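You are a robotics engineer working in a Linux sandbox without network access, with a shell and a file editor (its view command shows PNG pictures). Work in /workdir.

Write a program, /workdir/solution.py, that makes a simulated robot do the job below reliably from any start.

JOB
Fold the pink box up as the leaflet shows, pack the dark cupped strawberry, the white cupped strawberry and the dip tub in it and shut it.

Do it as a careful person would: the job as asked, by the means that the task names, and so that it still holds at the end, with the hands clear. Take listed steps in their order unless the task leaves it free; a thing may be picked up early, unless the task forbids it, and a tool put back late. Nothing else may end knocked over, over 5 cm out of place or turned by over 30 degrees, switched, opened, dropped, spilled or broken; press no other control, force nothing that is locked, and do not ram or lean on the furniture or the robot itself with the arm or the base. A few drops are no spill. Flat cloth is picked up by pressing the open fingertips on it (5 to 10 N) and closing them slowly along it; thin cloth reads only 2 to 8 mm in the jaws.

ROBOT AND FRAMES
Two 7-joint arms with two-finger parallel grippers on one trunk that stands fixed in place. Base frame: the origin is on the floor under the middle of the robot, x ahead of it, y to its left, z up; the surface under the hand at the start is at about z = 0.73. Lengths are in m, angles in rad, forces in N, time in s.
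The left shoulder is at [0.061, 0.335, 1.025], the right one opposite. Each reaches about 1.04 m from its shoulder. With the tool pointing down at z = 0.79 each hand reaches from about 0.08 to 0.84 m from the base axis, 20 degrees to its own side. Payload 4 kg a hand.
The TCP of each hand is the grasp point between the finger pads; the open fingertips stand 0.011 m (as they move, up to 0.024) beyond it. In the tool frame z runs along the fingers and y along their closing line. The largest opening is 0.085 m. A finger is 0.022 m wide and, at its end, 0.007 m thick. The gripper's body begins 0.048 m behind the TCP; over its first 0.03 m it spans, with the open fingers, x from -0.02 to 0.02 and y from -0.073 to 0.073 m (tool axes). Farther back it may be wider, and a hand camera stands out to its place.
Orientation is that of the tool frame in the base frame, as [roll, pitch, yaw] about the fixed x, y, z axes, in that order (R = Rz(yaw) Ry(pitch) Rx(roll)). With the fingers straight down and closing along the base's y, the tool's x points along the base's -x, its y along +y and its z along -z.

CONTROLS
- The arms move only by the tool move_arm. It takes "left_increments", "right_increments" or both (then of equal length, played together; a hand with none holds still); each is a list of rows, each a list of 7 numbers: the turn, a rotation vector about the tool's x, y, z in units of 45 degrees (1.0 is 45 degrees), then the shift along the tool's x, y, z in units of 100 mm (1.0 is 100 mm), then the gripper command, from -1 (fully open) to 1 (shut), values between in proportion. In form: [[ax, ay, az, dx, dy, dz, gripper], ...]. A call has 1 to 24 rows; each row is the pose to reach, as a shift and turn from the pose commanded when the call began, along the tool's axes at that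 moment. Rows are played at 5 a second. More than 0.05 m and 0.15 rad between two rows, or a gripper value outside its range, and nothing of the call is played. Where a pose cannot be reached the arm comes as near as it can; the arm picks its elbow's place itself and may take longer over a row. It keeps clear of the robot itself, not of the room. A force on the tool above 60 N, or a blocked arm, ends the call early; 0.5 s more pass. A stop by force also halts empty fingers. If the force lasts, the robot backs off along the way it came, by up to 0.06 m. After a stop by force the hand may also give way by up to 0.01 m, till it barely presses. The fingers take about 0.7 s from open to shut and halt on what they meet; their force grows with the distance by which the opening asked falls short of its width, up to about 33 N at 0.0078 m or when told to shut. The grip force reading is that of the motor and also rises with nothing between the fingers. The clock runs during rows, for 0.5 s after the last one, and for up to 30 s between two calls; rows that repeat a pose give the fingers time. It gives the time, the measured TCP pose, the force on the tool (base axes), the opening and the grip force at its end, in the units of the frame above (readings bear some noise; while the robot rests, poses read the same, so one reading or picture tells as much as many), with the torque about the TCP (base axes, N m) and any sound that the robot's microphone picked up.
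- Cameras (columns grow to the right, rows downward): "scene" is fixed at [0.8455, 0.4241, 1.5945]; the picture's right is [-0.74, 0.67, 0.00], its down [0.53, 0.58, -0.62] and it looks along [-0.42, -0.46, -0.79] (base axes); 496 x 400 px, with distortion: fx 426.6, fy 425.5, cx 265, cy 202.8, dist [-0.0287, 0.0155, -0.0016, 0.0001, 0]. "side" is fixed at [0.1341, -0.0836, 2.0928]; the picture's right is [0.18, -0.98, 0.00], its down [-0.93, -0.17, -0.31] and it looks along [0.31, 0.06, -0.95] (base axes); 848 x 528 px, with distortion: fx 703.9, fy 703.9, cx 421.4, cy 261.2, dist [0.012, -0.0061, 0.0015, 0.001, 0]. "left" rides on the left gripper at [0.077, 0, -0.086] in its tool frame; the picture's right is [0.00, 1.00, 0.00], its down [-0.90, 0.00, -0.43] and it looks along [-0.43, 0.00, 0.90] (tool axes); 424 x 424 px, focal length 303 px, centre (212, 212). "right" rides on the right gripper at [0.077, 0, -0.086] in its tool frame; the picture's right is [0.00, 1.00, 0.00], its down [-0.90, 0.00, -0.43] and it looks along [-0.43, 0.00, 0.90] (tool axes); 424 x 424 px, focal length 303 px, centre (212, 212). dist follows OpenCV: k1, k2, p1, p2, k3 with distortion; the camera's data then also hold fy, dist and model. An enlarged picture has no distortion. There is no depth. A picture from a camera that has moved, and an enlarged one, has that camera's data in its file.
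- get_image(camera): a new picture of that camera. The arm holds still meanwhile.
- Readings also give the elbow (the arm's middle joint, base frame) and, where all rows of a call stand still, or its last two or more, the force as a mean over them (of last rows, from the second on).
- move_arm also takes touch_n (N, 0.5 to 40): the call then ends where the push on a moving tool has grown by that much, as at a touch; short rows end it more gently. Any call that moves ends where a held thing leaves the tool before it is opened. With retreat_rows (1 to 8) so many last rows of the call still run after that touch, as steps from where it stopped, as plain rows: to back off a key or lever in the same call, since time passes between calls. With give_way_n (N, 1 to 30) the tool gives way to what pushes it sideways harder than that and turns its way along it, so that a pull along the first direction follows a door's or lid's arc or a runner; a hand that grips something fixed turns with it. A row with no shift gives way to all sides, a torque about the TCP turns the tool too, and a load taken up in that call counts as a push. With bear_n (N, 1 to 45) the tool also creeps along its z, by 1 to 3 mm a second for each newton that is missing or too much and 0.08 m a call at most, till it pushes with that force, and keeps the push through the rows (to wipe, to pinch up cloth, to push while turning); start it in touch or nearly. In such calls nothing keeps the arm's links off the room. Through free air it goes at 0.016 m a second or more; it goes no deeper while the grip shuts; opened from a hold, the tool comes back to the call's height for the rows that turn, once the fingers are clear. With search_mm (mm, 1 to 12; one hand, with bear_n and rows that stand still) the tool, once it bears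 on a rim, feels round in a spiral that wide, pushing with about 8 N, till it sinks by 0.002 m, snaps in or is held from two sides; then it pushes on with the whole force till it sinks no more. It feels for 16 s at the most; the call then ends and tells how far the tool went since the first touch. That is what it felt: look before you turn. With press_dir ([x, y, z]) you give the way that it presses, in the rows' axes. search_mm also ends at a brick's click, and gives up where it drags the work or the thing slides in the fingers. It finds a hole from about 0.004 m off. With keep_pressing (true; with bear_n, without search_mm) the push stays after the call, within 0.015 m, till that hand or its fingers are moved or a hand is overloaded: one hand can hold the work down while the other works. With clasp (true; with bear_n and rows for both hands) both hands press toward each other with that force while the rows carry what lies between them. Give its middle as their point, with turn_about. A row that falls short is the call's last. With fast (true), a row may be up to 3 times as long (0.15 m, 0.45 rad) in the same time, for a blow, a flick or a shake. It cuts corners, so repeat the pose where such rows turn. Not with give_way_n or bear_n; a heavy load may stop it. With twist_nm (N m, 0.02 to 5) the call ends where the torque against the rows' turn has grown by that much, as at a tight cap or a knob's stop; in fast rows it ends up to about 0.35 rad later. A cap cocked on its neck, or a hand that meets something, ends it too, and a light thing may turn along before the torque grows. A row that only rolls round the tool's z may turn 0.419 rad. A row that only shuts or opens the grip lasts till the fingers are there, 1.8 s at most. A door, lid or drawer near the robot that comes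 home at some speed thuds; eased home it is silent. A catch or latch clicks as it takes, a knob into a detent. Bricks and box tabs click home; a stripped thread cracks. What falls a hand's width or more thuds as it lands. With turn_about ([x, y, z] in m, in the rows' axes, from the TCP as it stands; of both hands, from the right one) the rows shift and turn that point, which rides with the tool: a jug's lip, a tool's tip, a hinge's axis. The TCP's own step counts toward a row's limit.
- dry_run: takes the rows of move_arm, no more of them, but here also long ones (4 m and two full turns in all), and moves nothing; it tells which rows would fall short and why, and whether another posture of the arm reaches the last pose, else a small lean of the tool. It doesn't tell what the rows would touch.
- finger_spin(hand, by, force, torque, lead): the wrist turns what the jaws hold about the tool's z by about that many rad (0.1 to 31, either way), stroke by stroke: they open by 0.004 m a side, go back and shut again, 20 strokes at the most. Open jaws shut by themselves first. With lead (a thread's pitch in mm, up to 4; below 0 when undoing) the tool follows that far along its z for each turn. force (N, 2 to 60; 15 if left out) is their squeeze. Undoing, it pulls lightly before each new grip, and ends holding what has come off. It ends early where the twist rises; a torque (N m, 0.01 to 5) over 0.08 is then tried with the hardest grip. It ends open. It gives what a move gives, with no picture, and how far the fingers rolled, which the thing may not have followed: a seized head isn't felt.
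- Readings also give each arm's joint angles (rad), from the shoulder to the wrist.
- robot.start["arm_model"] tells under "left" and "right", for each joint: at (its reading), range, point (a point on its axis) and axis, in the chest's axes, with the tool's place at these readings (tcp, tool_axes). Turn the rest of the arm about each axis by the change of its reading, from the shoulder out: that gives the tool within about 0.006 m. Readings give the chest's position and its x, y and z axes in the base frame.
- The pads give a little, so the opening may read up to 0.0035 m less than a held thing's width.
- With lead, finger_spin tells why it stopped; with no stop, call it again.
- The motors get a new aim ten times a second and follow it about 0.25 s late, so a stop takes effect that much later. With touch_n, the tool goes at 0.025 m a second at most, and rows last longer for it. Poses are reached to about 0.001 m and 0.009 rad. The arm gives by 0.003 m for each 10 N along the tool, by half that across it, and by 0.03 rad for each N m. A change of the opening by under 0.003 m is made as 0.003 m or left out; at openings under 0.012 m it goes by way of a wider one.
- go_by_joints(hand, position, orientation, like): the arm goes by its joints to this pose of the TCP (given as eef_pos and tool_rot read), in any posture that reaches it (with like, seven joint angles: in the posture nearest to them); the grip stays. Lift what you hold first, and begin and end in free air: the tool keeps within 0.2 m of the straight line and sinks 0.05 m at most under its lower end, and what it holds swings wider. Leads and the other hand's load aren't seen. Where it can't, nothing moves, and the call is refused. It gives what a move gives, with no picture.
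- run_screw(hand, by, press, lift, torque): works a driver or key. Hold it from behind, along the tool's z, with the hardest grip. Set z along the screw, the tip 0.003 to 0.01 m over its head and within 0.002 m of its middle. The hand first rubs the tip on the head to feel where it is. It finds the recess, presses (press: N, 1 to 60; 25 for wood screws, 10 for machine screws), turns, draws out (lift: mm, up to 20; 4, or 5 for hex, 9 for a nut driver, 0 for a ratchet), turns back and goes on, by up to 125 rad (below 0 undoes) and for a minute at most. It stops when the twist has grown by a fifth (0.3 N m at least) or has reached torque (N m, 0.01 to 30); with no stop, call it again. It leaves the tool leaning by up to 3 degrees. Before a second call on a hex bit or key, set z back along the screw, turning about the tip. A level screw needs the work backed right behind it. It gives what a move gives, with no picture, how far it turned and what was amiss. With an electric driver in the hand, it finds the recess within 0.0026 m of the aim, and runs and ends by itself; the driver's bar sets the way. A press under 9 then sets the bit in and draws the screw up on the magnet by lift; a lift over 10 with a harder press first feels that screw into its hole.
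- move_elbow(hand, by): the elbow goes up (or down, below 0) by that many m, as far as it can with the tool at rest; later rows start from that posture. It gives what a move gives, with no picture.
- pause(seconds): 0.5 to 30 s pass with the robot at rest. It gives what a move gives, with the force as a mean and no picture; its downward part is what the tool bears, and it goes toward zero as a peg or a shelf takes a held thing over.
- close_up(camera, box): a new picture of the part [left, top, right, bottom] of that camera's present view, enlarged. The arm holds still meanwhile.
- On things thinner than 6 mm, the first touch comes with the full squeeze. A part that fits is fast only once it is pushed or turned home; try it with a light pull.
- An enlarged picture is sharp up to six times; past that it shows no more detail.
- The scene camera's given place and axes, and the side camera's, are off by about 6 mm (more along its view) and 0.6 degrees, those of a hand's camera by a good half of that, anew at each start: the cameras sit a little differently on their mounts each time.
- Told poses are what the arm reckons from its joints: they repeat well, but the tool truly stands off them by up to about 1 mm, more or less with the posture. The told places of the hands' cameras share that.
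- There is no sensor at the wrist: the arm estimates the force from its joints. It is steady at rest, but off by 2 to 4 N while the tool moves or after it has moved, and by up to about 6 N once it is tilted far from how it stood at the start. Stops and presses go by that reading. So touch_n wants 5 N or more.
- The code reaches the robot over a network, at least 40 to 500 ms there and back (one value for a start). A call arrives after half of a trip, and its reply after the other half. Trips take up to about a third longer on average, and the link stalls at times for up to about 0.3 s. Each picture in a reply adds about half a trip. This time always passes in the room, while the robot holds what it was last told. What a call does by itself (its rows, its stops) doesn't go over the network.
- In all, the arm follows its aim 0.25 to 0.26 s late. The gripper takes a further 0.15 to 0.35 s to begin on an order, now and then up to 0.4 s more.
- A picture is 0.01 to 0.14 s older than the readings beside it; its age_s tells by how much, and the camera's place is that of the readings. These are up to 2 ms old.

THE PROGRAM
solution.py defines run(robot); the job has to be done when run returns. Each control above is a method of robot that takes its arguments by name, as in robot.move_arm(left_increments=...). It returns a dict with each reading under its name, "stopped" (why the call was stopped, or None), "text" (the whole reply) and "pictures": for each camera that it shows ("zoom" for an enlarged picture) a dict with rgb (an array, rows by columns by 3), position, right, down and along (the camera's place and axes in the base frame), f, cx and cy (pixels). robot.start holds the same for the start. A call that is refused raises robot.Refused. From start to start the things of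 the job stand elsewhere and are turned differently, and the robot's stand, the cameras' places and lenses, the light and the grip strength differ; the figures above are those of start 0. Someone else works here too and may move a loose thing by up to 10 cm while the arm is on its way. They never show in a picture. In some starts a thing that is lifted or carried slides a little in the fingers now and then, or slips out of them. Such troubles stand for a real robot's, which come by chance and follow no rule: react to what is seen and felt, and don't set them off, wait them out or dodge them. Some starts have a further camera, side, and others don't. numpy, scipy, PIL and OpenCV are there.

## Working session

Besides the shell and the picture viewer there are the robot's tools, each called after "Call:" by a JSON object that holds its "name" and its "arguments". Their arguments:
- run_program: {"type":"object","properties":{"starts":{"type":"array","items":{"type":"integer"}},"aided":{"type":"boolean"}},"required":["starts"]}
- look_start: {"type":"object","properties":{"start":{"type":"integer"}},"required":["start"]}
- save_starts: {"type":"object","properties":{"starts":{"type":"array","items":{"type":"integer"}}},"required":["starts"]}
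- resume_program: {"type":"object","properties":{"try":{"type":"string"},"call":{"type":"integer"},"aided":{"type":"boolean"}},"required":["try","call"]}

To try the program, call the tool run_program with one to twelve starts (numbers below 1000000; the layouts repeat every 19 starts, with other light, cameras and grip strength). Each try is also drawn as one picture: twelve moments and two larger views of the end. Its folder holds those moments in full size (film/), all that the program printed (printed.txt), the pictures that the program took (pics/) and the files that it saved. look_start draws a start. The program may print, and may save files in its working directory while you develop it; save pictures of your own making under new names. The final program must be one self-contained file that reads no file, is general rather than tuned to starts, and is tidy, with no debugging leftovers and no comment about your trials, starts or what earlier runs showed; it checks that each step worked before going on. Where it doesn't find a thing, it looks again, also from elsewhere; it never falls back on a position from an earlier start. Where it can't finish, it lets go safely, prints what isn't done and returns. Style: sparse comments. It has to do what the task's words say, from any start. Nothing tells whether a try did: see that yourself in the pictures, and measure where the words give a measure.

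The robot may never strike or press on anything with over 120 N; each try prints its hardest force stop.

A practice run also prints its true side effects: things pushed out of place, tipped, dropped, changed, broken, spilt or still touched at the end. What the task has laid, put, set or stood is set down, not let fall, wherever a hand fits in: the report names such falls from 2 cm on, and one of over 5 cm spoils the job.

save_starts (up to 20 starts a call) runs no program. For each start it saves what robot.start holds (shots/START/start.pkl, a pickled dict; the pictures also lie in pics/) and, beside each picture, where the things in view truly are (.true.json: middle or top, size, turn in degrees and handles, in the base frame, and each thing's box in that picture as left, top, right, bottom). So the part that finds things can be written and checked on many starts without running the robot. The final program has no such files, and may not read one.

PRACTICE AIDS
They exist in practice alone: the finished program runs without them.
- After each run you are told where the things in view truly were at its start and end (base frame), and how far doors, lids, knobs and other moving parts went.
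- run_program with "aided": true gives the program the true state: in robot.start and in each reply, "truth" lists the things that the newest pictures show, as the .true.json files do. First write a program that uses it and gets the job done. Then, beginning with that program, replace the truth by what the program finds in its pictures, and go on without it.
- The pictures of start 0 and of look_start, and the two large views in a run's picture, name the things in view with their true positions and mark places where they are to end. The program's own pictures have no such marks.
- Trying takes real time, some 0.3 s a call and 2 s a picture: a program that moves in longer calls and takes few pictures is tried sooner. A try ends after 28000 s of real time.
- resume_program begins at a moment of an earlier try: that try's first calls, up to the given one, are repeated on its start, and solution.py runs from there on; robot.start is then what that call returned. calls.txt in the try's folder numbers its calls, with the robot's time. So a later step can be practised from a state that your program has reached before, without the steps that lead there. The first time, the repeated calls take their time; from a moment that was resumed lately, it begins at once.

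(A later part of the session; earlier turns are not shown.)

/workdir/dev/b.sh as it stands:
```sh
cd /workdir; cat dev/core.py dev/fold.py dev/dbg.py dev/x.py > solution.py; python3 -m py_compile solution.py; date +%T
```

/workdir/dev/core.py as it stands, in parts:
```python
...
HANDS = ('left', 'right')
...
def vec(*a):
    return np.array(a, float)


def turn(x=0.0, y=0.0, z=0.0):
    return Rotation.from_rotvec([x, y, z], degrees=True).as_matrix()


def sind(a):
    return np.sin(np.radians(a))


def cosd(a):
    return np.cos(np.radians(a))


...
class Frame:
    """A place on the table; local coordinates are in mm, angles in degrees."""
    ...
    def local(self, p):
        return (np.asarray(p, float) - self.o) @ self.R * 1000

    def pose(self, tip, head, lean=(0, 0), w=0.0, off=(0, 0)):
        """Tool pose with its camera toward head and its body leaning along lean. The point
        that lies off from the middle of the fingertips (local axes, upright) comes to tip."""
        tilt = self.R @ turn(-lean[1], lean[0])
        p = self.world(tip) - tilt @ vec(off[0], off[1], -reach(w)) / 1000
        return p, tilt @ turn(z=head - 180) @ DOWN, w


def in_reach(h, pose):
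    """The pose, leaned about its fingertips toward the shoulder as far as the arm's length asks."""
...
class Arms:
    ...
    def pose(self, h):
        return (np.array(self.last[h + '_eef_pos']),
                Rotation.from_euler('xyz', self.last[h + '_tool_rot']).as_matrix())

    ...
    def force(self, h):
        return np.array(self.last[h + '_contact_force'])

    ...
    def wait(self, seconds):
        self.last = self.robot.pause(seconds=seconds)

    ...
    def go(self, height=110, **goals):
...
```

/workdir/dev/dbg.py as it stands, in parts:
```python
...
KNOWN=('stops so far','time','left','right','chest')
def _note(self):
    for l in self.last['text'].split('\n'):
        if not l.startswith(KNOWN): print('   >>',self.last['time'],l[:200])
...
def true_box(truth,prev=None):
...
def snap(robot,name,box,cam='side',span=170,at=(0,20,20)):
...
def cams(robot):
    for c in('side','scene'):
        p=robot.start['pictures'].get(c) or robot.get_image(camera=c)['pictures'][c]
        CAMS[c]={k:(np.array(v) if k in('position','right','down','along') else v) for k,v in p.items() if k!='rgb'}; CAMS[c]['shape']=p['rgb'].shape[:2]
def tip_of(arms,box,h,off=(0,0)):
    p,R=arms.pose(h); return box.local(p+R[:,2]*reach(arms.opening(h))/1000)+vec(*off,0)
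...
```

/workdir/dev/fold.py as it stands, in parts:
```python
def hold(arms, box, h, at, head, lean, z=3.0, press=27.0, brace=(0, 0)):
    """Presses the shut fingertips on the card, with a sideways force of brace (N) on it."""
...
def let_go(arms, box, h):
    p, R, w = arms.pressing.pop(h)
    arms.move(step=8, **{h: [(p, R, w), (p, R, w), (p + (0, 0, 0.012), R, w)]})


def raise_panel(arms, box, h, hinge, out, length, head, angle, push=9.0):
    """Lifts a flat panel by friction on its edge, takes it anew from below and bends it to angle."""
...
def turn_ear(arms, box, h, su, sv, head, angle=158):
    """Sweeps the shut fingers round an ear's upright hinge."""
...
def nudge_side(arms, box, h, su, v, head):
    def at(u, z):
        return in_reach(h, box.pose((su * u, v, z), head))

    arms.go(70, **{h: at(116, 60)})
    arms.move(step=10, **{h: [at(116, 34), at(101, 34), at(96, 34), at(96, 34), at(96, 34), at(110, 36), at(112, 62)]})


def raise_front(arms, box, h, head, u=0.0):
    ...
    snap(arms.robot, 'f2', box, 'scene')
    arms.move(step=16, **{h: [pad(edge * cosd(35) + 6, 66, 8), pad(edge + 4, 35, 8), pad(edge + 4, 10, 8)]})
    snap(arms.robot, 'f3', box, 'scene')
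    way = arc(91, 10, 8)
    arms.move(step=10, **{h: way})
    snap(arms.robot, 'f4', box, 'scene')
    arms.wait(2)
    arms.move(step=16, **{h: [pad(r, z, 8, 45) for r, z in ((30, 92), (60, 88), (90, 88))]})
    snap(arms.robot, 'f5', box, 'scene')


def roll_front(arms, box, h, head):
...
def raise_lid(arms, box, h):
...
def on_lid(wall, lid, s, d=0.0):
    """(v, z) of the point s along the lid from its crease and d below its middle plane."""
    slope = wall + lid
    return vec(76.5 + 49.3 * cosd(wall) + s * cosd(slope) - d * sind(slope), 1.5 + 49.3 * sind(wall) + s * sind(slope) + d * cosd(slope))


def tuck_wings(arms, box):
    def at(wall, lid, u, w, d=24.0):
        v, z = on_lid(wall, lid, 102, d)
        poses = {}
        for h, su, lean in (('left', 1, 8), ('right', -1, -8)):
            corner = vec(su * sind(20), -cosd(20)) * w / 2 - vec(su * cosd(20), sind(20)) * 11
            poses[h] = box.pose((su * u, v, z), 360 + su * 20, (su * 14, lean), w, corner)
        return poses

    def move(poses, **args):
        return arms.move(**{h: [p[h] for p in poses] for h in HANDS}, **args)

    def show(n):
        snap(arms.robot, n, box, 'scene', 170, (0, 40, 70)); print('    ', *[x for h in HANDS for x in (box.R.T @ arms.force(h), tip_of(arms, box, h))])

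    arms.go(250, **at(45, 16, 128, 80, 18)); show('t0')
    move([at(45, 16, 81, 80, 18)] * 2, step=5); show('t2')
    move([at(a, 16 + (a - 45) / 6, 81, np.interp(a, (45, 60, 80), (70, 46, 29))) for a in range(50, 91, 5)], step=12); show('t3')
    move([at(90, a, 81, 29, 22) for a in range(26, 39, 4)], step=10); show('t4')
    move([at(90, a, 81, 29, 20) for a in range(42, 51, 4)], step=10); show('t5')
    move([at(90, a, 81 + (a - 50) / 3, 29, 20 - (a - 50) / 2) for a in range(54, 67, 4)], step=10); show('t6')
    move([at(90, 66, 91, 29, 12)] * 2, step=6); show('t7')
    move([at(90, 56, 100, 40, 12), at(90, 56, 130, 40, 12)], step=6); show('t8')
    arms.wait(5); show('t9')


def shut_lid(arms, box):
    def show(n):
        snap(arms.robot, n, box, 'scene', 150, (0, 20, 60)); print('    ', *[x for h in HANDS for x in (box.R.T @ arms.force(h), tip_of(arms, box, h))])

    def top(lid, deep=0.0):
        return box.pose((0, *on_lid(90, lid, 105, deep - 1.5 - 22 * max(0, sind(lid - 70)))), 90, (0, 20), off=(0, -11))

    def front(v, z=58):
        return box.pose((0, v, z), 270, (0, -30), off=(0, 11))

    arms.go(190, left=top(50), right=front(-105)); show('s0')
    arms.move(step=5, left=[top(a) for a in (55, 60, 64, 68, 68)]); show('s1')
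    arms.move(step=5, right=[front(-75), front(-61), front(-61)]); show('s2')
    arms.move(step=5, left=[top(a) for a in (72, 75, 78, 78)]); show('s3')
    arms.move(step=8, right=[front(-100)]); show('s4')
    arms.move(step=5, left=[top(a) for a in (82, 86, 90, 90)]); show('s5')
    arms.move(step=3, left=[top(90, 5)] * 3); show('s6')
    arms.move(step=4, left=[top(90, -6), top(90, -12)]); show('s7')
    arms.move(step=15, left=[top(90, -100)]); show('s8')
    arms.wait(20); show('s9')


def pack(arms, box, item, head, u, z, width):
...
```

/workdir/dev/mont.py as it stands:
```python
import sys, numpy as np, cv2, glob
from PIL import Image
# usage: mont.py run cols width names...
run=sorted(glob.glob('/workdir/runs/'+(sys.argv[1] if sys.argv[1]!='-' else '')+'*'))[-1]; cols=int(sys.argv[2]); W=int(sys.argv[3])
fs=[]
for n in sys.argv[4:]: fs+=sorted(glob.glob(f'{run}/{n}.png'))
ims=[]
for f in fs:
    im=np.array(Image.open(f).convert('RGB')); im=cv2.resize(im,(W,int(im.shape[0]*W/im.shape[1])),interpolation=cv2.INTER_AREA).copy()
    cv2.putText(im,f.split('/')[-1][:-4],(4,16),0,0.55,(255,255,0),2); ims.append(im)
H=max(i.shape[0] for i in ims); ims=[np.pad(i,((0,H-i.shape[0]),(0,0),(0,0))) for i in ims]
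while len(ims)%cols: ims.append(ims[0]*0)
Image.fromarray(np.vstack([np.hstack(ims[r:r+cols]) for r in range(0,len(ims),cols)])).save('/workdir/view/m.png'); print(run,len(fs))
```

Call:
{"name": "resume_program", "arguments": {"try": "048_start0", "call": 239, "aided": true}}

```text
start 0: the program ran to its end; ended at 472 s after 23 calls; force stops 0; side effects: none; picture: runs/049_start0/film.png
truly, at the start (base frame, m): pink box middle [0.491, 0.044, 0.731], turned 12.0 degrees; dark cupped strawberry middle [0.613, -0.218, 0.752], turned 55.0 degrees; pink box inside top [0.491, 0.045, 0.733], turned 12.0 degrees; white cupped strawberry middle [0.573, -0.275, 0.752], turned 55.0 degrees; dip tub middle [0.533, -0.333, 0.749], turned -35.0 degrees; pink box back wall middle [0.47, 0.143, 0.731], turned to -0.0 degrees (shut 90.0, open 0.0); pink box left back ear middle [0.357, 0.118, 0.731], turned to 0.0 degrees (shut 90.0, open 0.0); pink box left side middle [0.377, 0.02, 0.731], turned to -0.0 degrees (shut 90.0, open 0.0); pink box lid middle [0.45, 0.237, 0.731], turned to 0.0 degrees (shut 90.0, open 0.0); pink box right back ear middle [0.584, 0.166, 0.731], turned to 0.0 degrees (shut 90.0, open 0.0); pink box left lid wing middle [0.346, 0.218, 0.731], turned to 0.0 degrees (shut 90.0, open 0.0); pink box right side middle [0.605, 0.068, 0.731], turned to 0.0 degrees (shut 90.0, open 0.0); pink box front wall middle [0.512, -0.055, 0.731], turned to -0.0 degrees (shut 90.0, open 0.0); order tray middle [0.573, -0.276, 0.735], turned -35.0 degrees; pink box left front ear middle [0.399, -0.08, 0.731], turned to -0.0 degrees (shut 90.0, open 0.0); pink box right lid wing middle [0.553, 0.262, 0.731], turned to 0.0 degrees (shut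 90.0, open 0.0)
truly, at the end (base frame, m): pink box middle [0.49, 0.041, 0.731], turned 9.0 degrees; pink box wall top middle [0.502, -0.032, 0.781], turned to 89.6 degrees (shut 90.0, open 0.0); pink box front wall middle [0.503, -0.035, 0.756], turned to 89.4 degrees (shut 90.0, open 0.0); pink box inner wall middle [0.501, -0.028, 0.756], turned to 89.6 degrees (shut 90.0, open 0.0); pink box lid flap middle [0.501, -0.025, 0.754], turned to 88.3 degrees (shut 90.0, open 0.0); pink box lid middle [0.489, 0.045, 0.777], turned to 92.1 degrees (shut 90.0, open 0.0); pink box left lid wing middle [0.403, 0.029, 0.759], turned to 87.8 degrees (shut 90.0, open 0.0); pink box right lid wing middle [0.576, 0.057, 0.759], turned to 87.9 degrees (shut 90.0, open 0.0); pink box right side middle [0.58, 0.056, 0.756], turned to 89.9 degrees (shut 90.0, open 0.0); pink box left side middle [0.4, 0.026, 0.756], turned to 89.7 degrees (shut 90.0, open 0.0); pink box back wall middle [0.477, 0.116, 0.756], turned to 90.4 degrees (shut 90.0, open 0.0); pink box right back ear middle [0.541, 0.123, 0.756], turned to 89.8 degrees (shut 90.0, open 0.0); order tray middle [0.573, -0.276, 0.735], turned -35.0 degrees; box leaflet middle [0.837, 0.003, 0.863], turned -94.0 degrees
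truly, parts that move: pink box back wall turns from 90 (shut) to 0 (open) degrees: -0 at the start, -0 to 90.4 on the way, 90.4 at the end; pink box left back ear turns from 90 (shut) to 0 (open) degrees: 0 at the start, 0 to 105.2 on the way, 89.3 at the end; pink box left side turns from 90 (shut) to 0 (open) degrees: -0 at the start, -0 to 91.6 on the way, 89.7 at the end; pink box lid turns from 90 (shut) to 0 (open) degrees: 0 at the start, 0 to 92.1 on the way, 92.1 at the end; pink box right back ear turns from 90 (shut) to 0 (open) degrees: 0 at the start, 0 to 90 on the way, 89.8 at the end; pink box left lid wing turns from 90 (shut) to 0 (open) degrees: 0 at the start, 0 to 101 on the way, 87.8 at the end; pink box right side turns from 90 (shut) to 0 (open) degrees: 0 at the start, 0 to 91.4 on the way, 89.9 at the end; pink box front wall turns from 90 (shut) to 0 (open) degrees: -0 at the start, -0 to 89.7 on the way, 89.4 at the end
c bw=85 lbe=89 llw=88 l=72 lf=88 rbe=89 rlw=89 box [0.  0.2] 0.2 [0]
s0 bw=85 lbe=89 llw=88 l=72 lf=88 rbe=89 rlw=89 box [-0.1 -0. ] 0.0 [0]
     [-0.1 -1.4  1.3] [  0.    7.4 116. ] [ 0.4  2.4 -1.1] [  -0.7 -115.3   52.6]
s1 bw=86 llw=88 l=72 lf=88 rbe=89 rlw=89 box [0. 0.] 0.0 [0]
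     [-0.8 -1.3  1.3] [  0.  -10.1  88.3] [ 0.8  2.1 -1.1] [  -0.7 -115.2   53. ]
s2 bw=86 llw=88 l=72 lf=92 rbe=89 rlw=89 box [0.2 1. ] 0.0 [0]
     [-1.2  0.7  1.6] [ 0.2 -8.9 88.6] [ 0.2 -1.7  0.5] [  0.5 -72.8  52.9]
s3 bw=89 llw=88 l=78 lf=105 rbe=90 rlw=88 box [0.3 1.6] 0.0 [0]
     [-0.9 -1.   3.7] [  0.5 -15.9  75.2] [ 2.4 -0.3  1.5] [  0.6 -71.2  53.6]
s4 bw=89 llw=88 l=78 lf=96 rbe=90 rlw=88 box [0.3 1.6] 0.0 [0]
     [-0.7 -1.2  2.9] [  0.3 -15.8  74.6] [ 0.9  2.3 -1.6] [  -0.4 -109.9   53.2]
s5 bw=90 llw=88 l=88 lf=92 rbe=90 rlw=88 box [0.3 1.6] 0.0 [0]
     [0.1 0.5 2.7] [  0.6 -18.8  57.5] [ 1.   2.2 -1.8] [  -0.5 -109.5   53. ]
s6 bw=90 llw=88 l=92 lf=88 rbe=90 rlw=88 box [0.3 1.6] 0.0 [0]
     [-0.7 -0.2  2. ] [  0.1 -18.7  51.6] [ 0.8  2.4 -1.8] [  -0.5 -109.5   52.9]
s7 bw=90 llw=88 l=92 lf=88 rbe=90 rlw=88 box [0.3 1.6] 0.0 [0]
     [-1.7 -0.2 -1. ] [  0.5 -18.2  68.5] [ 1.   2.4 -1.7] [  -0.5 -109.5   52.9]
s8 bw=90 llw=88 l=92 lf=88 rbe=90 rlw=88 box [0.3 1.6] 0.0 [0]
     [-0.3 -0.7 -1.9] [ -0.1 -17.8 156.4] [ 0.9  2.3 -1.8] [  -0.5 -109.5   52.9]
s9 bw=90 llw=88 l=92 lf=88 rbe=90 rlw=88 box [0.3 1.6] 0.0 [0]
     [-0.3 -0.6 -1.9] [ -0.  -18.  156.2] [ 0.9  2.4 -1.5] [  -0.5 -109.5   52.9]
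```

```bash
cd /workdir
python3 dev/mont.py - 3 500 s0 s2 s3 s5 s6 s9
```

```text
/workdir/runs/049_start0 6
```

View /workdir/view/m.png

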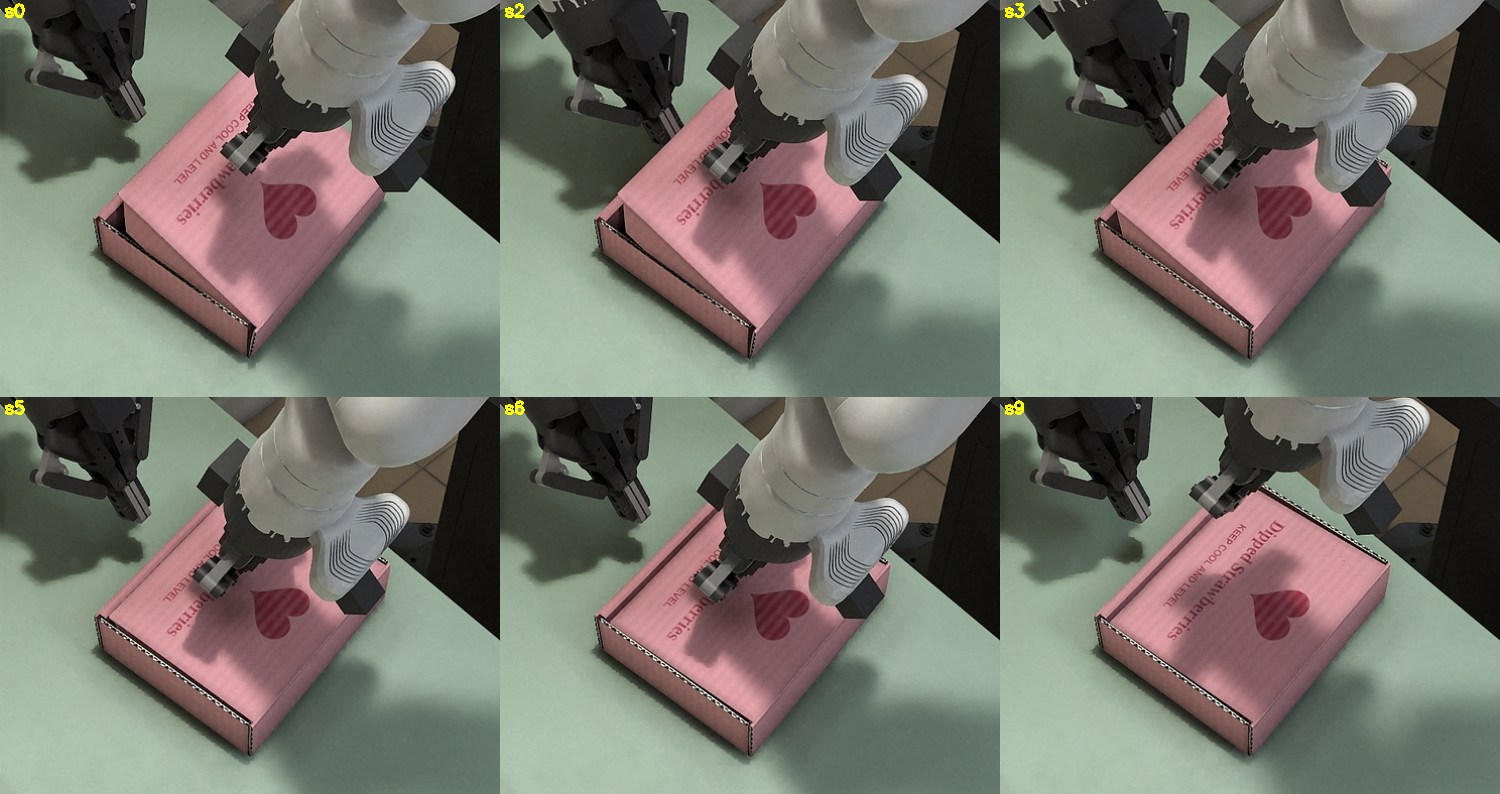

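```bash
cd /workdir && python3 - <<'EOF'
import re
s=open('dev/fold.py').read()
i=s.index('def tuck_wings'); j=s.index('def shut_lid')
s=s[:i]+'''def tuck_wings(arms, box):
    """Each hand folds a wing in with its front finger and pushes the lid on with its rear one."""
    def at(wall, lid, u, w, ahead=0.0, deepest=24.0):
        poses = {}
        for h, su in (('left', 1), ('right', -1)):
            lean = (su * 14, su * 4)
            across = vec(-su * sind(20), cosd(20), 0)
            rear = turn(-lean[1], lean[0]) @ across * w
            d = min(deepest, rear[1] * sind(wall + lid) - rear[2] * cosd(wall + lid) - 1.5)
            v, z = on_lid(wall, lid, 102, d)
            corner = -across[:2] * w / 2 - vec(su * cosd(20), sind(20)) * 11
            poses[h] = box.pose((su * u, v - ahead, z), 360 + su * 20, lean, w, corner)
        return poses

    def move(poses, **args):
        return arms.move(**{h: [p[h] for p in poses] for h in HANDS}, **args)

    def show(n):
        snap(arms.robot, n, box, 'scene', 170, (0, 40, 70)); print('    ', *[x for h in HANDS for x in (box.R.T @ arms.force(h), tip_of(arms, box, h))])

    arms.go(250, **at(45, 16, 128, 80, 0, 18)); show('t0')
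    move([at(45, 16, 82, 80, 0, 18)] * 2, step=5); show('t2')
    move([at(a, np.interp(a, (45, 60, 80), (16, 20, 30)), 82, np.interp(a, (45, 60, 75), (70, 46, 31))) for a in range(50, 81, 5)], step=12); show('t3')
    move([at(83, 34, 82, 31, 1), at(86, 38, 82, 31, 3)], step=6); show('t4')
    move([at(88, 42, 82, 31, 4), at(90, 46, 83, 31, 6)], step=6); show('t5')
    move([at(90, 51, 85, 31, 8), at(90, 56, 87, 31, 9)], step=6); show('t6')
    move([at(90, 60, 91, 31, 9)] * 2, step=6); show('t7')
    move([at(90, 54, 100, 44, 9, 12), at(90, 54, 130, 44, 9, 12)], step=6); show('t8')
    arms.wait(5); show('t9')


'''+s[j:]
open('dev/fold.py','w').write(s)
EOF
cat > dev/x.py <<'EOF'
HIDE=('front wall','inner wall','wall top','left front ear','right front ear','left side','right side')
def run(robot):
    cams(robot)
    arms=Arms(robot); box=snap(robot,'c',Frame(0.488,0.042,11),'scene')
    tuck_wings(arms,box)
EOF
sh dev/b.sh
```

```text
02:07:43
```

Call:
{"name": "resume_program", "arguments": {"try": "046_start0", "call": 218, "aided": true}}

```text
start 0: the program ran to its end; ended at 427 s after 21 calls; force stops 0; side effects: none; picture: runs/050_start0/film.png
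truly, at the start (base frame, m): pink box middle [0.491, 0.044, 0.731], turned 12.0 degrees; dark cupped strawberry middle [0.613, -0.218, 0.752], turned 55.0 degrees; pink box inside top [0.491, 0.045, 0.733], turned 12.0 degrees; white cupped strawberry middle [0.573, -0.275, 0.752], turned 55.0 degrees; dip tub middle [0.533, -0.333, 0.749], turned -35.0 degrees; pink box back wall middle [0.47, 0.143, 0.731], turned to -0.0 degrees (shut 90.0, open 0.0); pink box left back ear middle [0.357, 0.118, 0.731], turned to 0.0 degrees (shut 90.0, open 0.0); pink box left side middle [0.377, 0.02, 0.731], turned to -0.0 degrees (shut 90.0, open 0.0); pink box lid middle [0.45, 0.237, 0.731], turned to 0.0 degrees (shut 90.0, open 0.0); pink box right back ear middle [0.584, 0.166, 0.731], turned to 0.0 degrees (shut 90.0, open 0.0); pink box left lid wing middle [0.346, 0.218, 0.731], turned to 0.0 degrees (shut 90.0, open 0.0); pink box right side middle [0.605, 0.068, 0.731], turned to 0.0 degrees (shut 90.0, open 0.0); pink box front wall middle [0.512, -0.055, 0.731], turned to -0.0 degrees (shut 90.0, open 0.0); order tray middle [0.573, -0.276, 0.735], turned -35.0 degrees; pink box left front ear middle [0.399, -0.08, 0.731], turned to -0.0 degrees (shut 90.0, open 0.0); pink box right lid wing middle [0.553, 0.262, 0.731], turned to 0.0 degrees (shut 90.0, open 0.0)
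truly, at the end (base frame, m): pink box middle [0.489, 0.038, 0.731], turned 11.0 degrees; dark cupped strawberry middle [0.541, 0.053, 0.751], turned 102.0 degrees; pink box inside top [0.489, 0.04, 0.733], turned 11.0 degrees; white cupped strawberry middle [0.435, 0.031, 0.751], turned 101.0 degrees; dip tub middle [0.489, 0.041, 0.748], turned 11.0 degrees; pink box right lid wing middle [0.574, 0.057, 0.801], turned to 89.5 degrees (shut 90.0, open 0.0); pink box left lid wing middle [0.403, 0.023, 0.801], turned to 87.4 degrees (shut 90.0, open 0.0); pink box right side middle [0.578, 0.056, 0.756], turned to 91.3 degrees (shut 90.0, open 0.0); pink box left side middle [0.399, 0.02, 0.756], turned to 89.5 degrees (shut 90.0, open 0.0); pink box right back ear middle [0.537, 0.122, 0.755], turned to 90.0 degrees (shut 90.0, open 0.0); pink box left back ear middle [0.412, 0.097, 0.756], turned to 90.0 degrees (shut 90.0, open 0.0); pink box lid middle [0.486, 0.052, 0.816], turned to 60.1 degrees (shut 90.0, open 0.0); pink box left front ear middle [0.442, -0.046, 0.756], turned to 89.6 degrees (shut 90.0, open 0.0); pink box lid flap middle [0.501, -0.02, 0.834], turned to 88.1 degrees (shut 90.0, open 0.0); pink box wall top middle [0.504, -0.034, 0.781], turned to 89.9 degrees (shut 90.0, open 0.0); pink box back wall middle [0.474, 0.113, 0.756], turned to 90.5 degrees (shut 90.0, open 0.0)
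truly, parts that move: pink box back wall turns from 90 (shut) to 0 (open) degrees: -0 at the start, -0 to 90.5 on the way, 90.5 at the end; pink box left back ear turns from 90 (shut) to 0 (open) degrees: 0 at the start, 0 to 90.1 on the way, 90 at the end; pink box left side turns from 90 (shut) to 0 (open) degrees: -0 at the start, -0 to 89.6 on the way, 89.5 at the end; pink box lid turns from 90 (shut) to 0 (open) degrees: 0 at the start, 0 to 60.1 on the way, 60.1 at the end; pink box right back ear turns from 90 (shut) to 0 (open) degrees: 0 at the start, 0 to 90 on the way, 90 at the end; pink box left lid wing turns from 90 (shut) to 0 (open) degrees: 0 at the start, 0 to 98.6 on the way, 87.4 at the end; pink box right side turns from 90 (shut) to 0 (open) degrees: 0 at the start, 0 to 91.4 on the way, 91.3 at the end; pink box front wall turns from 90 (shut) to 0 (open) degrees: -0 at the start, -0 to 89.4 on the way, 89.4 at the end
c bw=45 lbe=89 llw=48 l=16 lf=88 rbe=90 rlw=44 box [-0.4 -0.6] -0.1 [0]
t0 bw=45 lbe=89 llw=48 l=16 lf=88 rbe=90 rlw=44 box [0.2 0.1] 0.2 [0]
     [-0.5 -0.2 -0.7] [124.1 185.6 133.6] [ 0.8  0.4 -0.1] [-125.6  186.4  137.6]
t2 bw=42 lbe=89 llw=99 l=15 lf=88 rbe=90 rlw=93 box [-0.   0.7] 0.6 [0]
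     [ 4.2 -1.6 -1.8] [ 80.3 186.1 133.6] [-5.1  3.6 -1.1] [-82.3 186.5 138. ]
t3 bw=78 lbe=89 llw=97 l=28 lf=88 rbe=90 rlw=102 box [ 1.8 -2.7] 0.4 [0]
     [3.9 0.7 2.7] [ 87.9  46.2 138.1] [-4.5  2.   0.2] [-88.4  45.6 137.2]
t4 bw=88 lbe=89 llw=96 l=33 lf=88 rbe=90 rlw=102 box [ 1.8 -2.7] 0.4 [0]
     [3.5 0.  3.6] [ 88.3  18.9 124.6] [-2.2  1.4  1.7] [-88.4  17.7 122.4]
t5 bw=90 lbe=90 llw=95 l=44 lf=88 rbe=90 rlw=104 box [ 1.8 -2.7] 0.4 [0]
     [ 2.5 -2.5  2.8] [ 88.9   1.5 109.6] [-2.2  2.8  0.6] [-89.3   1.5 106.2]
t6 bw=90 lbe=90 llw=88 l=55 lf=88 rbe=90 rlw=99 box [ 2.  -3.5] 0.8 [0]
     [ 0.5 -1.3  4. ] [91.4 -8.1 95.7] [3.  2.9 1.7] [-92.2  -9.2  93. ]
   >> 418.8 stopped in row 3 (left hand): the held thing left the tool; the commanded pose is now the measured one
t7 bw=90 lbe=90 llw=87 l=60 lf=88 rbe=90 rlw=90 box [ 0.6 -3.5] 0.4 [0]
     [-0.8 -1.9  1.7] [95.  -9.3 89. ] [1.2 2.4 0.7] [-97.3 -11.4  87.1]
t8 bw=90 lbe=90 llw=87 l=60 lf=88 rbe=90 rlw=90 box [ 0.6 -3.5] 0.4 [0]
     [-0.6  0.  -0.1] [132.2   2.5  98.8] [0.6 0.6 0. ] [-132.7    2.   101.9]
t9 bw=90 lbe=90 llw=87 l=60 lf=88 rbe=90 rlw=90 box [ 0.6 -3.5] 0.4 [0]
     [-0.6 -0.1  0.1] [132.3   2.6  99.1] [0.8 0.8 0. ] [-132.8    2.2  101.7]
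```

```bash
cd /workdir
python3 - <<'EOF'
import json,glob,numpy as np
for s in range(19):
    th={}
    for f in glob.glob(f'shots/{s}/pics/*.true.json'):
        d=json.load(open(f))
        for t in (d if isinstance(d,list) else d['things']): th[t['name']]=t
    b=th['pink box']; tr=th.get('order tray'); lf=th.get('box leaflet')
    key=[k for k in b if 'turn' in k or 'yaw' in k][0]
    c=np.array(b['centre'][:2]); y=np.radians(b[key]); R=np.array([[np.cos(y),-np.sin(y)],[np.sin(y),np.cos(y)]])
    print(s,c,b[key],'tray',tr['centre'][:2],tr[key],((np.array(tr['centre'][:2])-c)@R*1000).round(),'leaf',lf and (lf['centre'][:2],lf[key],((np.array(lf['centre'][:2])-c)@R*1000).round()), 'side' if glob.glob(f'shots/{s}/pics/*side.png') else '')
EOF
ls runs/050_start0 runs/050_start0/pics | head -30; python3 -c "
from PIL import Image
import glob
for f in sorted(glob.glob('/workdir/runs/050_start0/pics/*.png'))[:3]: print(f, Image.open(f).size)"
```

```text
0 [0.491 0.044] 12.0 tray [0.573, -0.276] -35.0 [  14. -330.] leaf None side
1 [0.477 0.069] -11.0 tray [0.445, -0.24] 58.0 [  28. -309.] leaf None side
2 [0.351 0.08 ] 2.0 tray [0.387, -0.318] 95.0 [  22. -399.] leaf None side
3 [0.559 0.074] 25.0 tray [0.538, -0.258] 0.0 [-159. -292.] leaf None side
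4 [ 0.474 -0.022] -13.0 tray [0.438, -0.295] -75.0 [  26. -274.] leaf None side
5 [0.458 0.055] -12.0 tray [0.431, -0.18] 83.0 [  22. -235.] leaf None side
6 [0.388 0.104] -5.0 tray [0.468, -0.234] 88.0 [ 109. -330.] leaf ([0.741, 0.174], -95.0, array([346., 100.])) side
7 [0.443 0.076] 23.0 tray [0.543, -0.259] -176.0 [ -39. -347.] leaf ([0.78, 0.114], -104.0, array([325., -97.])) side
8 [0.468 0.02 ] -1.0 tray [0.51, -0.27] -45.0 [  47. -289.] leaf None side
9 [0.466 0.034] 22.0 tray [0.567, -0.239] -89.0 [  -9. -291.] leaf None side
10 [0.41 0.06] 5.0 tray [0.457, -0.252] -99.0 [  20. -315.] leaf None side
11 [0.513 0.109] -2.0 tray [0.593, -0.219] -94.0 [  91. -325.] leaf None side
runs/050_start0:
c.png
calls.txt
film
film.png
pics
printed.txt
solution.py
t0.png
t2.png
t3.png
t4.png
t5.png
t6.png
t7.png
t8.png
t9.png

runs/050_start0/pics:
269_zoom.json
269_zoom.png
270_side.json
270_side.png
271_scene.json
271_scene.png
272_zoom.json
272_zoom.png
274_zoom.json
274_zoom.png
276_zoom.json
/workdir/runs/050_start0/pics/269_zoom.png (496, 394)
/workdir/runs/050_start0/pics/270_side.png (848, 528)
/workdir/runs/050_start0/pics/271_scene.png (496, 400)Traceback (most recent call last):
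  File "<stdin>", line 10, in <module>
TypeError: 'NoneType' object is not subscriptable
```

```bash
cd /workdir && python3 - <<'EOF'
import json,glob,numpy as np
for s in range(12,19):
    th={}
    for f in glob.glob(f'shots/{s}/pics/*.true.json'):
        d=json.load(open(f))
        for t in (d if isinstance(d,list) else d['things']): th[t['name']]=t
    b=th['pink box']; tr=th.get('order tray') or th.get('white cupped strawberry') or th.get('dip tub')
    key=[k for k in b if 'turn' in k or 'yaw' in k][0]
    c=np.array(b['centre'][:2]); y=np.radians(b[key]); R=np.array([[np.cos(y),-np.sin(y)],[np.sin(y),np.cos(y)]])
    print(s,c,b[key],'tray',tr and (tr['name'],tr['centre'][:2],tr[key],((np.array(tr['centre'][:2])-c)@R*1000).round()), 'side' if glob.glob(f'shots/{s}/pics/*side.png') else '')
print(json.dumps(th['dip tub']))
from PIL import Image
ims=[Image.open(f'shots/{s}/pics/000_scene.png').resize((372,300)) for s in (2,3,4,5,6,7,12,13,14,15,16,17)]
m=Image.new('RGB',(372*4,900))
for i,im in enumerate(ims): m.paste(im,(372*(i%4),300*(i//4)))
m.save('view/m.png')
EOF
```

```text
12 [0.54  0.007] 12.0 tray ('white cupped strawberry', [0.688, -0.272], 103.0, array([  87., -304.])) side
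13 [ 0.445 -0.084] -12.0 tray ('order tray', [0.384, -0.347], -99.0, array([  -5., -270.])) side
14 [ 0.418 -0.07 ] -3.0 tray ('white cupped strawberry', [0.575, -0.311], -170.0, array([ 169., -232.])) side
15 [0.476 0.107] 4.0 tray ('order tray', [0.428, -0.256], -7.0, array([ -73., -359.])) side
16 [0.509 0.064] -12.0 tray ('order tray', [0.465, -0.304], 18.0, array([  33., -369.])) side
17 [0.393 0.123] 22.0 tray ('order tray', [0.474, -0.18], 86.0, array([ -38., -311.])) side
18 [0.447 0.103] 0.0 tray ('order tray', [0.585, -0.237], 135.0, array([ 138., -340.])) side
{"name": "dip tub", "centre": [0.634, -0.187, 0.749], "size": [0.048, 0.048, 0.031], "yaw": 135.0, "tilt": 0, "foot_top_z": [0.734, 0.765], "box": [4, 237, 45, 272]}
```

View /workdir/view/m.png

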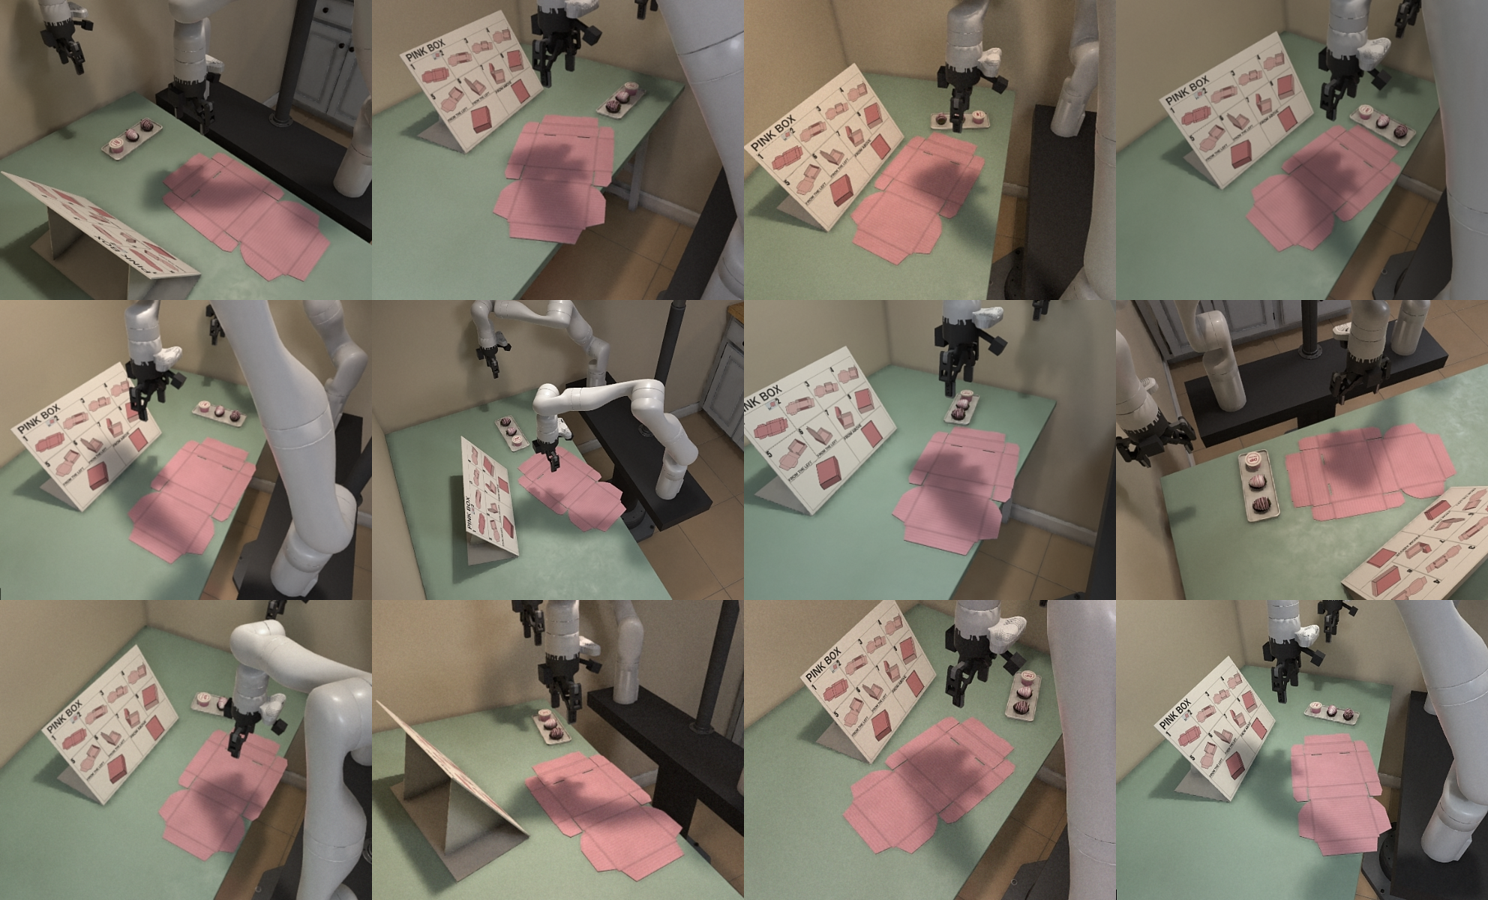

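```bash
cd /workdir && python3 - <<'EOF'
s=open('dev/fold.py').read()
import re
# strip most intermediate snaps
s=re.sub(r"    snap\(arms.robot, 'f[1-4]', box, 'scene'\)\n","",s)
s=s.replace("    snap(arms.robot, 'f5', box, 'scene')\n","")
s=re.sub(r"; show\('(t[02346789]|s[0134578])'\)","",s)
s=s.replace("    arms.wait(5)\n\n\ndef shut","\n\ndef shut").replace("arms.wait(20); show('s9')","pass")
s=s.replace("top(90, 5)] * 3","top(90, 3)] * 3")
open('dev/fold.py','w').write(s)
EOF
cat >> dev/dbg.py <<'EOF'
NLOOK=[0]
def look(arms,box,name,**views):
    """views: hand=(u,v,head[,height])"""
    arms.go(150,**{h:in_reach(h,box.pose((v[0],v[1],v[3] if len(v)>3 else 210),v[2],w=85)) for h,v in views.items()})
    truth={}
    for h in views:
        r=arms.robot.get_image(camera=h); p=dict(r['pictures'][h]); NLOOK[0]+=1
        t2=arms.robot.get_image(camera='scene') if False else None
        truth.update({t['name']:t for t in r.get('truth',[])})
        pickle.dump(dict(pic=p,hand=h,pose=arms.pose(h),truth=r.get('truth'),name=name),open(f'look{NLOOK[0]:02d}_{name}_{h}.pkl','wb'))
    nb=true_box(list(truth.values()),box)
    print(name,arms.last['time'],' '.join(f"{''.join(w[0] for w in t['name'][9:].split())}={t['now']:.0f}" for t in sorted(truth.values(),key=lambda t:t['name']) if abs(t.get('now',0))>1.5),'box',box.local(nb.o)[:2],round(nb.yaw-box.yaw,1))
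    global TRUTH; TRUTH=list(truth.values())
    return nb
BASE=Frame(0,0,0)
def park(arms,h):
    arms.go(200,**{h:BASE.pose((400,380 if h=='left' else -360,270),270 if h=='left' else 360,w=85)})
EOF
cat > dev/x.py <<'EOF'
HIDE=()
def run(robot):
    cams(robot)
    arms=Arms(robot); box=true_box(robot.start['truth'])
    things={t['name']:t for t in robot.start['truth']}
    park(arms,'left')
    for head in (540,450,360,270): box=look(arms,box,'cal',right=(0,20,head,230))
    park(arms,'right')
    for head in (180,270,360,450): box=look(arms,box,'cal',left=(0,70,head,230))
    park(arms,'left')
    for su in (-1,1):
        hold(arms,box,'right',(su*15,-40),270,(0,-25))
        box=look(arms,box,'held',left=(0,130,450))
        raise_panel(arms,box,'left',(su*91.5,35),(su,0),49.3,90,171)
        let_go(arms,box,'right')
    hold(arms,box,'right',(0,-40),270,(0,-25))
    box=look(arms,box,'sides',left=(0,130,450))
    for su in (1,-1): turn_ear(arms,box,'left',su,1,90)
    box=look(arms,box,'bears',left=(0,130,450))
    let_go(arms,box,'right')
    box=look(arms,box,'bears',right=(0,-110,270))
    hold(arms,box,'left',(0,32),90,(0,25))
    box=look(arms,box,'swap',right=(0,-110,270))
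    for su in (-1,1): turn_ear(arms,box,'right',su,-1,270)
    box=look(arms,box,'fears',right=(0,-110,270))
    for su in (1,-1): nudge_side(arms,box,'right',su,-50,270)
    box=look(arms,box,'nudged',right=(0,-110,270))
    raise_front(arms,box,'right',360)
    snap(robot,'front',box,'scene')
    roll_front(arms,box,'right',360)
    box=look(arms,box,'rolled',right=(0,-110,270))
    let_go(arms,box,'left')
    box=look(arms,box,'rolled',left=(0,260,450))
    hold(arms,box,'right',(15,160),270,(0,-22),press=38)
    box=look(arms,box,'lidheld',left=(0,290,450))
    for su in (-1,1): raise_panel(arms,box,'left',(su*87,225),(su,0),41.5,90,102,push=11)
    let_go(arms,box,'right')
    hold(arms,box,'right',(-25,190),270,(-10,-22),press=38)
    box=look(arms,box,'wings',left=(0,290,450))
    raise_panel(arms,box,'left',(40,269),(0,1),40,360,158,push=12)
    let_go(arms,box,'right')
    hold(arms,box,'right',(0,-35),270,(0,-25))
    box=look(arms,box,'flap',left=(0,200,450))
    raise_lid(arms,box,'left')
    let_go(arms,box,'right')
    park(arms,'left')
    for name,u,z,w in (('dark cupped strawberry',54,10,41.6),('white cupped strawberry',-54,10,41.6),('dip tub',0,14,48)):
        box=look(arms,box,'open',right=(0,-30,270))
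        things.update({t['name']:t for t in TRUTH})
        if name not in things:
            look(arms,BASE,'tray',right=(480,-270,360,300)); things.update({t['name']:t for t in TRUTH})
        t=things[name]; item=Frame(*t['centre'][:2],t['yaw']+(90 if name=='dip tub' else 0))
        head=min((90,270),key=lambda a:abs((item.yaw+a-380+180)%360-180))
        look(arms,item,'item',right=(0,0,head,140)); things.update({t['name']:t for t in TRUTH})
        look(arms,item,'item',right=(0,0,head,70)); things.update({t['name']:t for t in TRUTH})
        t=things[name]; item=Frame(*t['centre'][:2],item.yaw)
        pack(arms,box,item,head,u,z,w)
    box=look(arms,box,'packed',right=(0,-30,270))
    arms.go(250,right=box.pose((-130,-60,250),340))
    tuck_wings(arms,box)
    arms.go(200,left=box.pose((130,200,250),380))
    box=look(arms,box,'tucked',right=(0,-90,270))
    shut_lid(arms,box)
    park(arms,'left')
    look(arms,box,'shut',right=(0,-90,270))
    park(arms,'right')
EOF
sed -i "s/^def _note(self):/def _note(self):/" dev/dbg.py; grep -n "show\|snap" dev/fold.py; sh dev/b.sh
```

```text
139:    def show(n):
140:        snap(arms.robot, n, box, 'scene', 200, (0, 100, 60)); print(box.R.T @ arms.force(h), tip_of(arms, box, h))
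156:    show('l4')
182:    def show(n):
183:        snap(arms.robot, n, box, 'scene', 170, (0, 40, 70)); print('    ', *[x for h in HANDS for x in (box.R.T @ arms.force(h), tip_of(arms, box, h))])
189:    move([at(88, 42, 82, 31, 4), at(90, 46, 83, 31, 6)], step=6); show('t5')
196:    def show(n):
197:        snap(arms.robot, n, box, 'scene', 150, (0, 20, 60)); print('    ', *[x for h in HANDS for x in (box.R.T @ arms.force(h), tip_of(arms, box, h))])
207:    arms.move(step=5, right=[front(-75), front(-61), front(-61)]); show('s2')
211:    arms.move(step=3, left=[top(90, 3)] * 3); show('s6')
02:10:36
```

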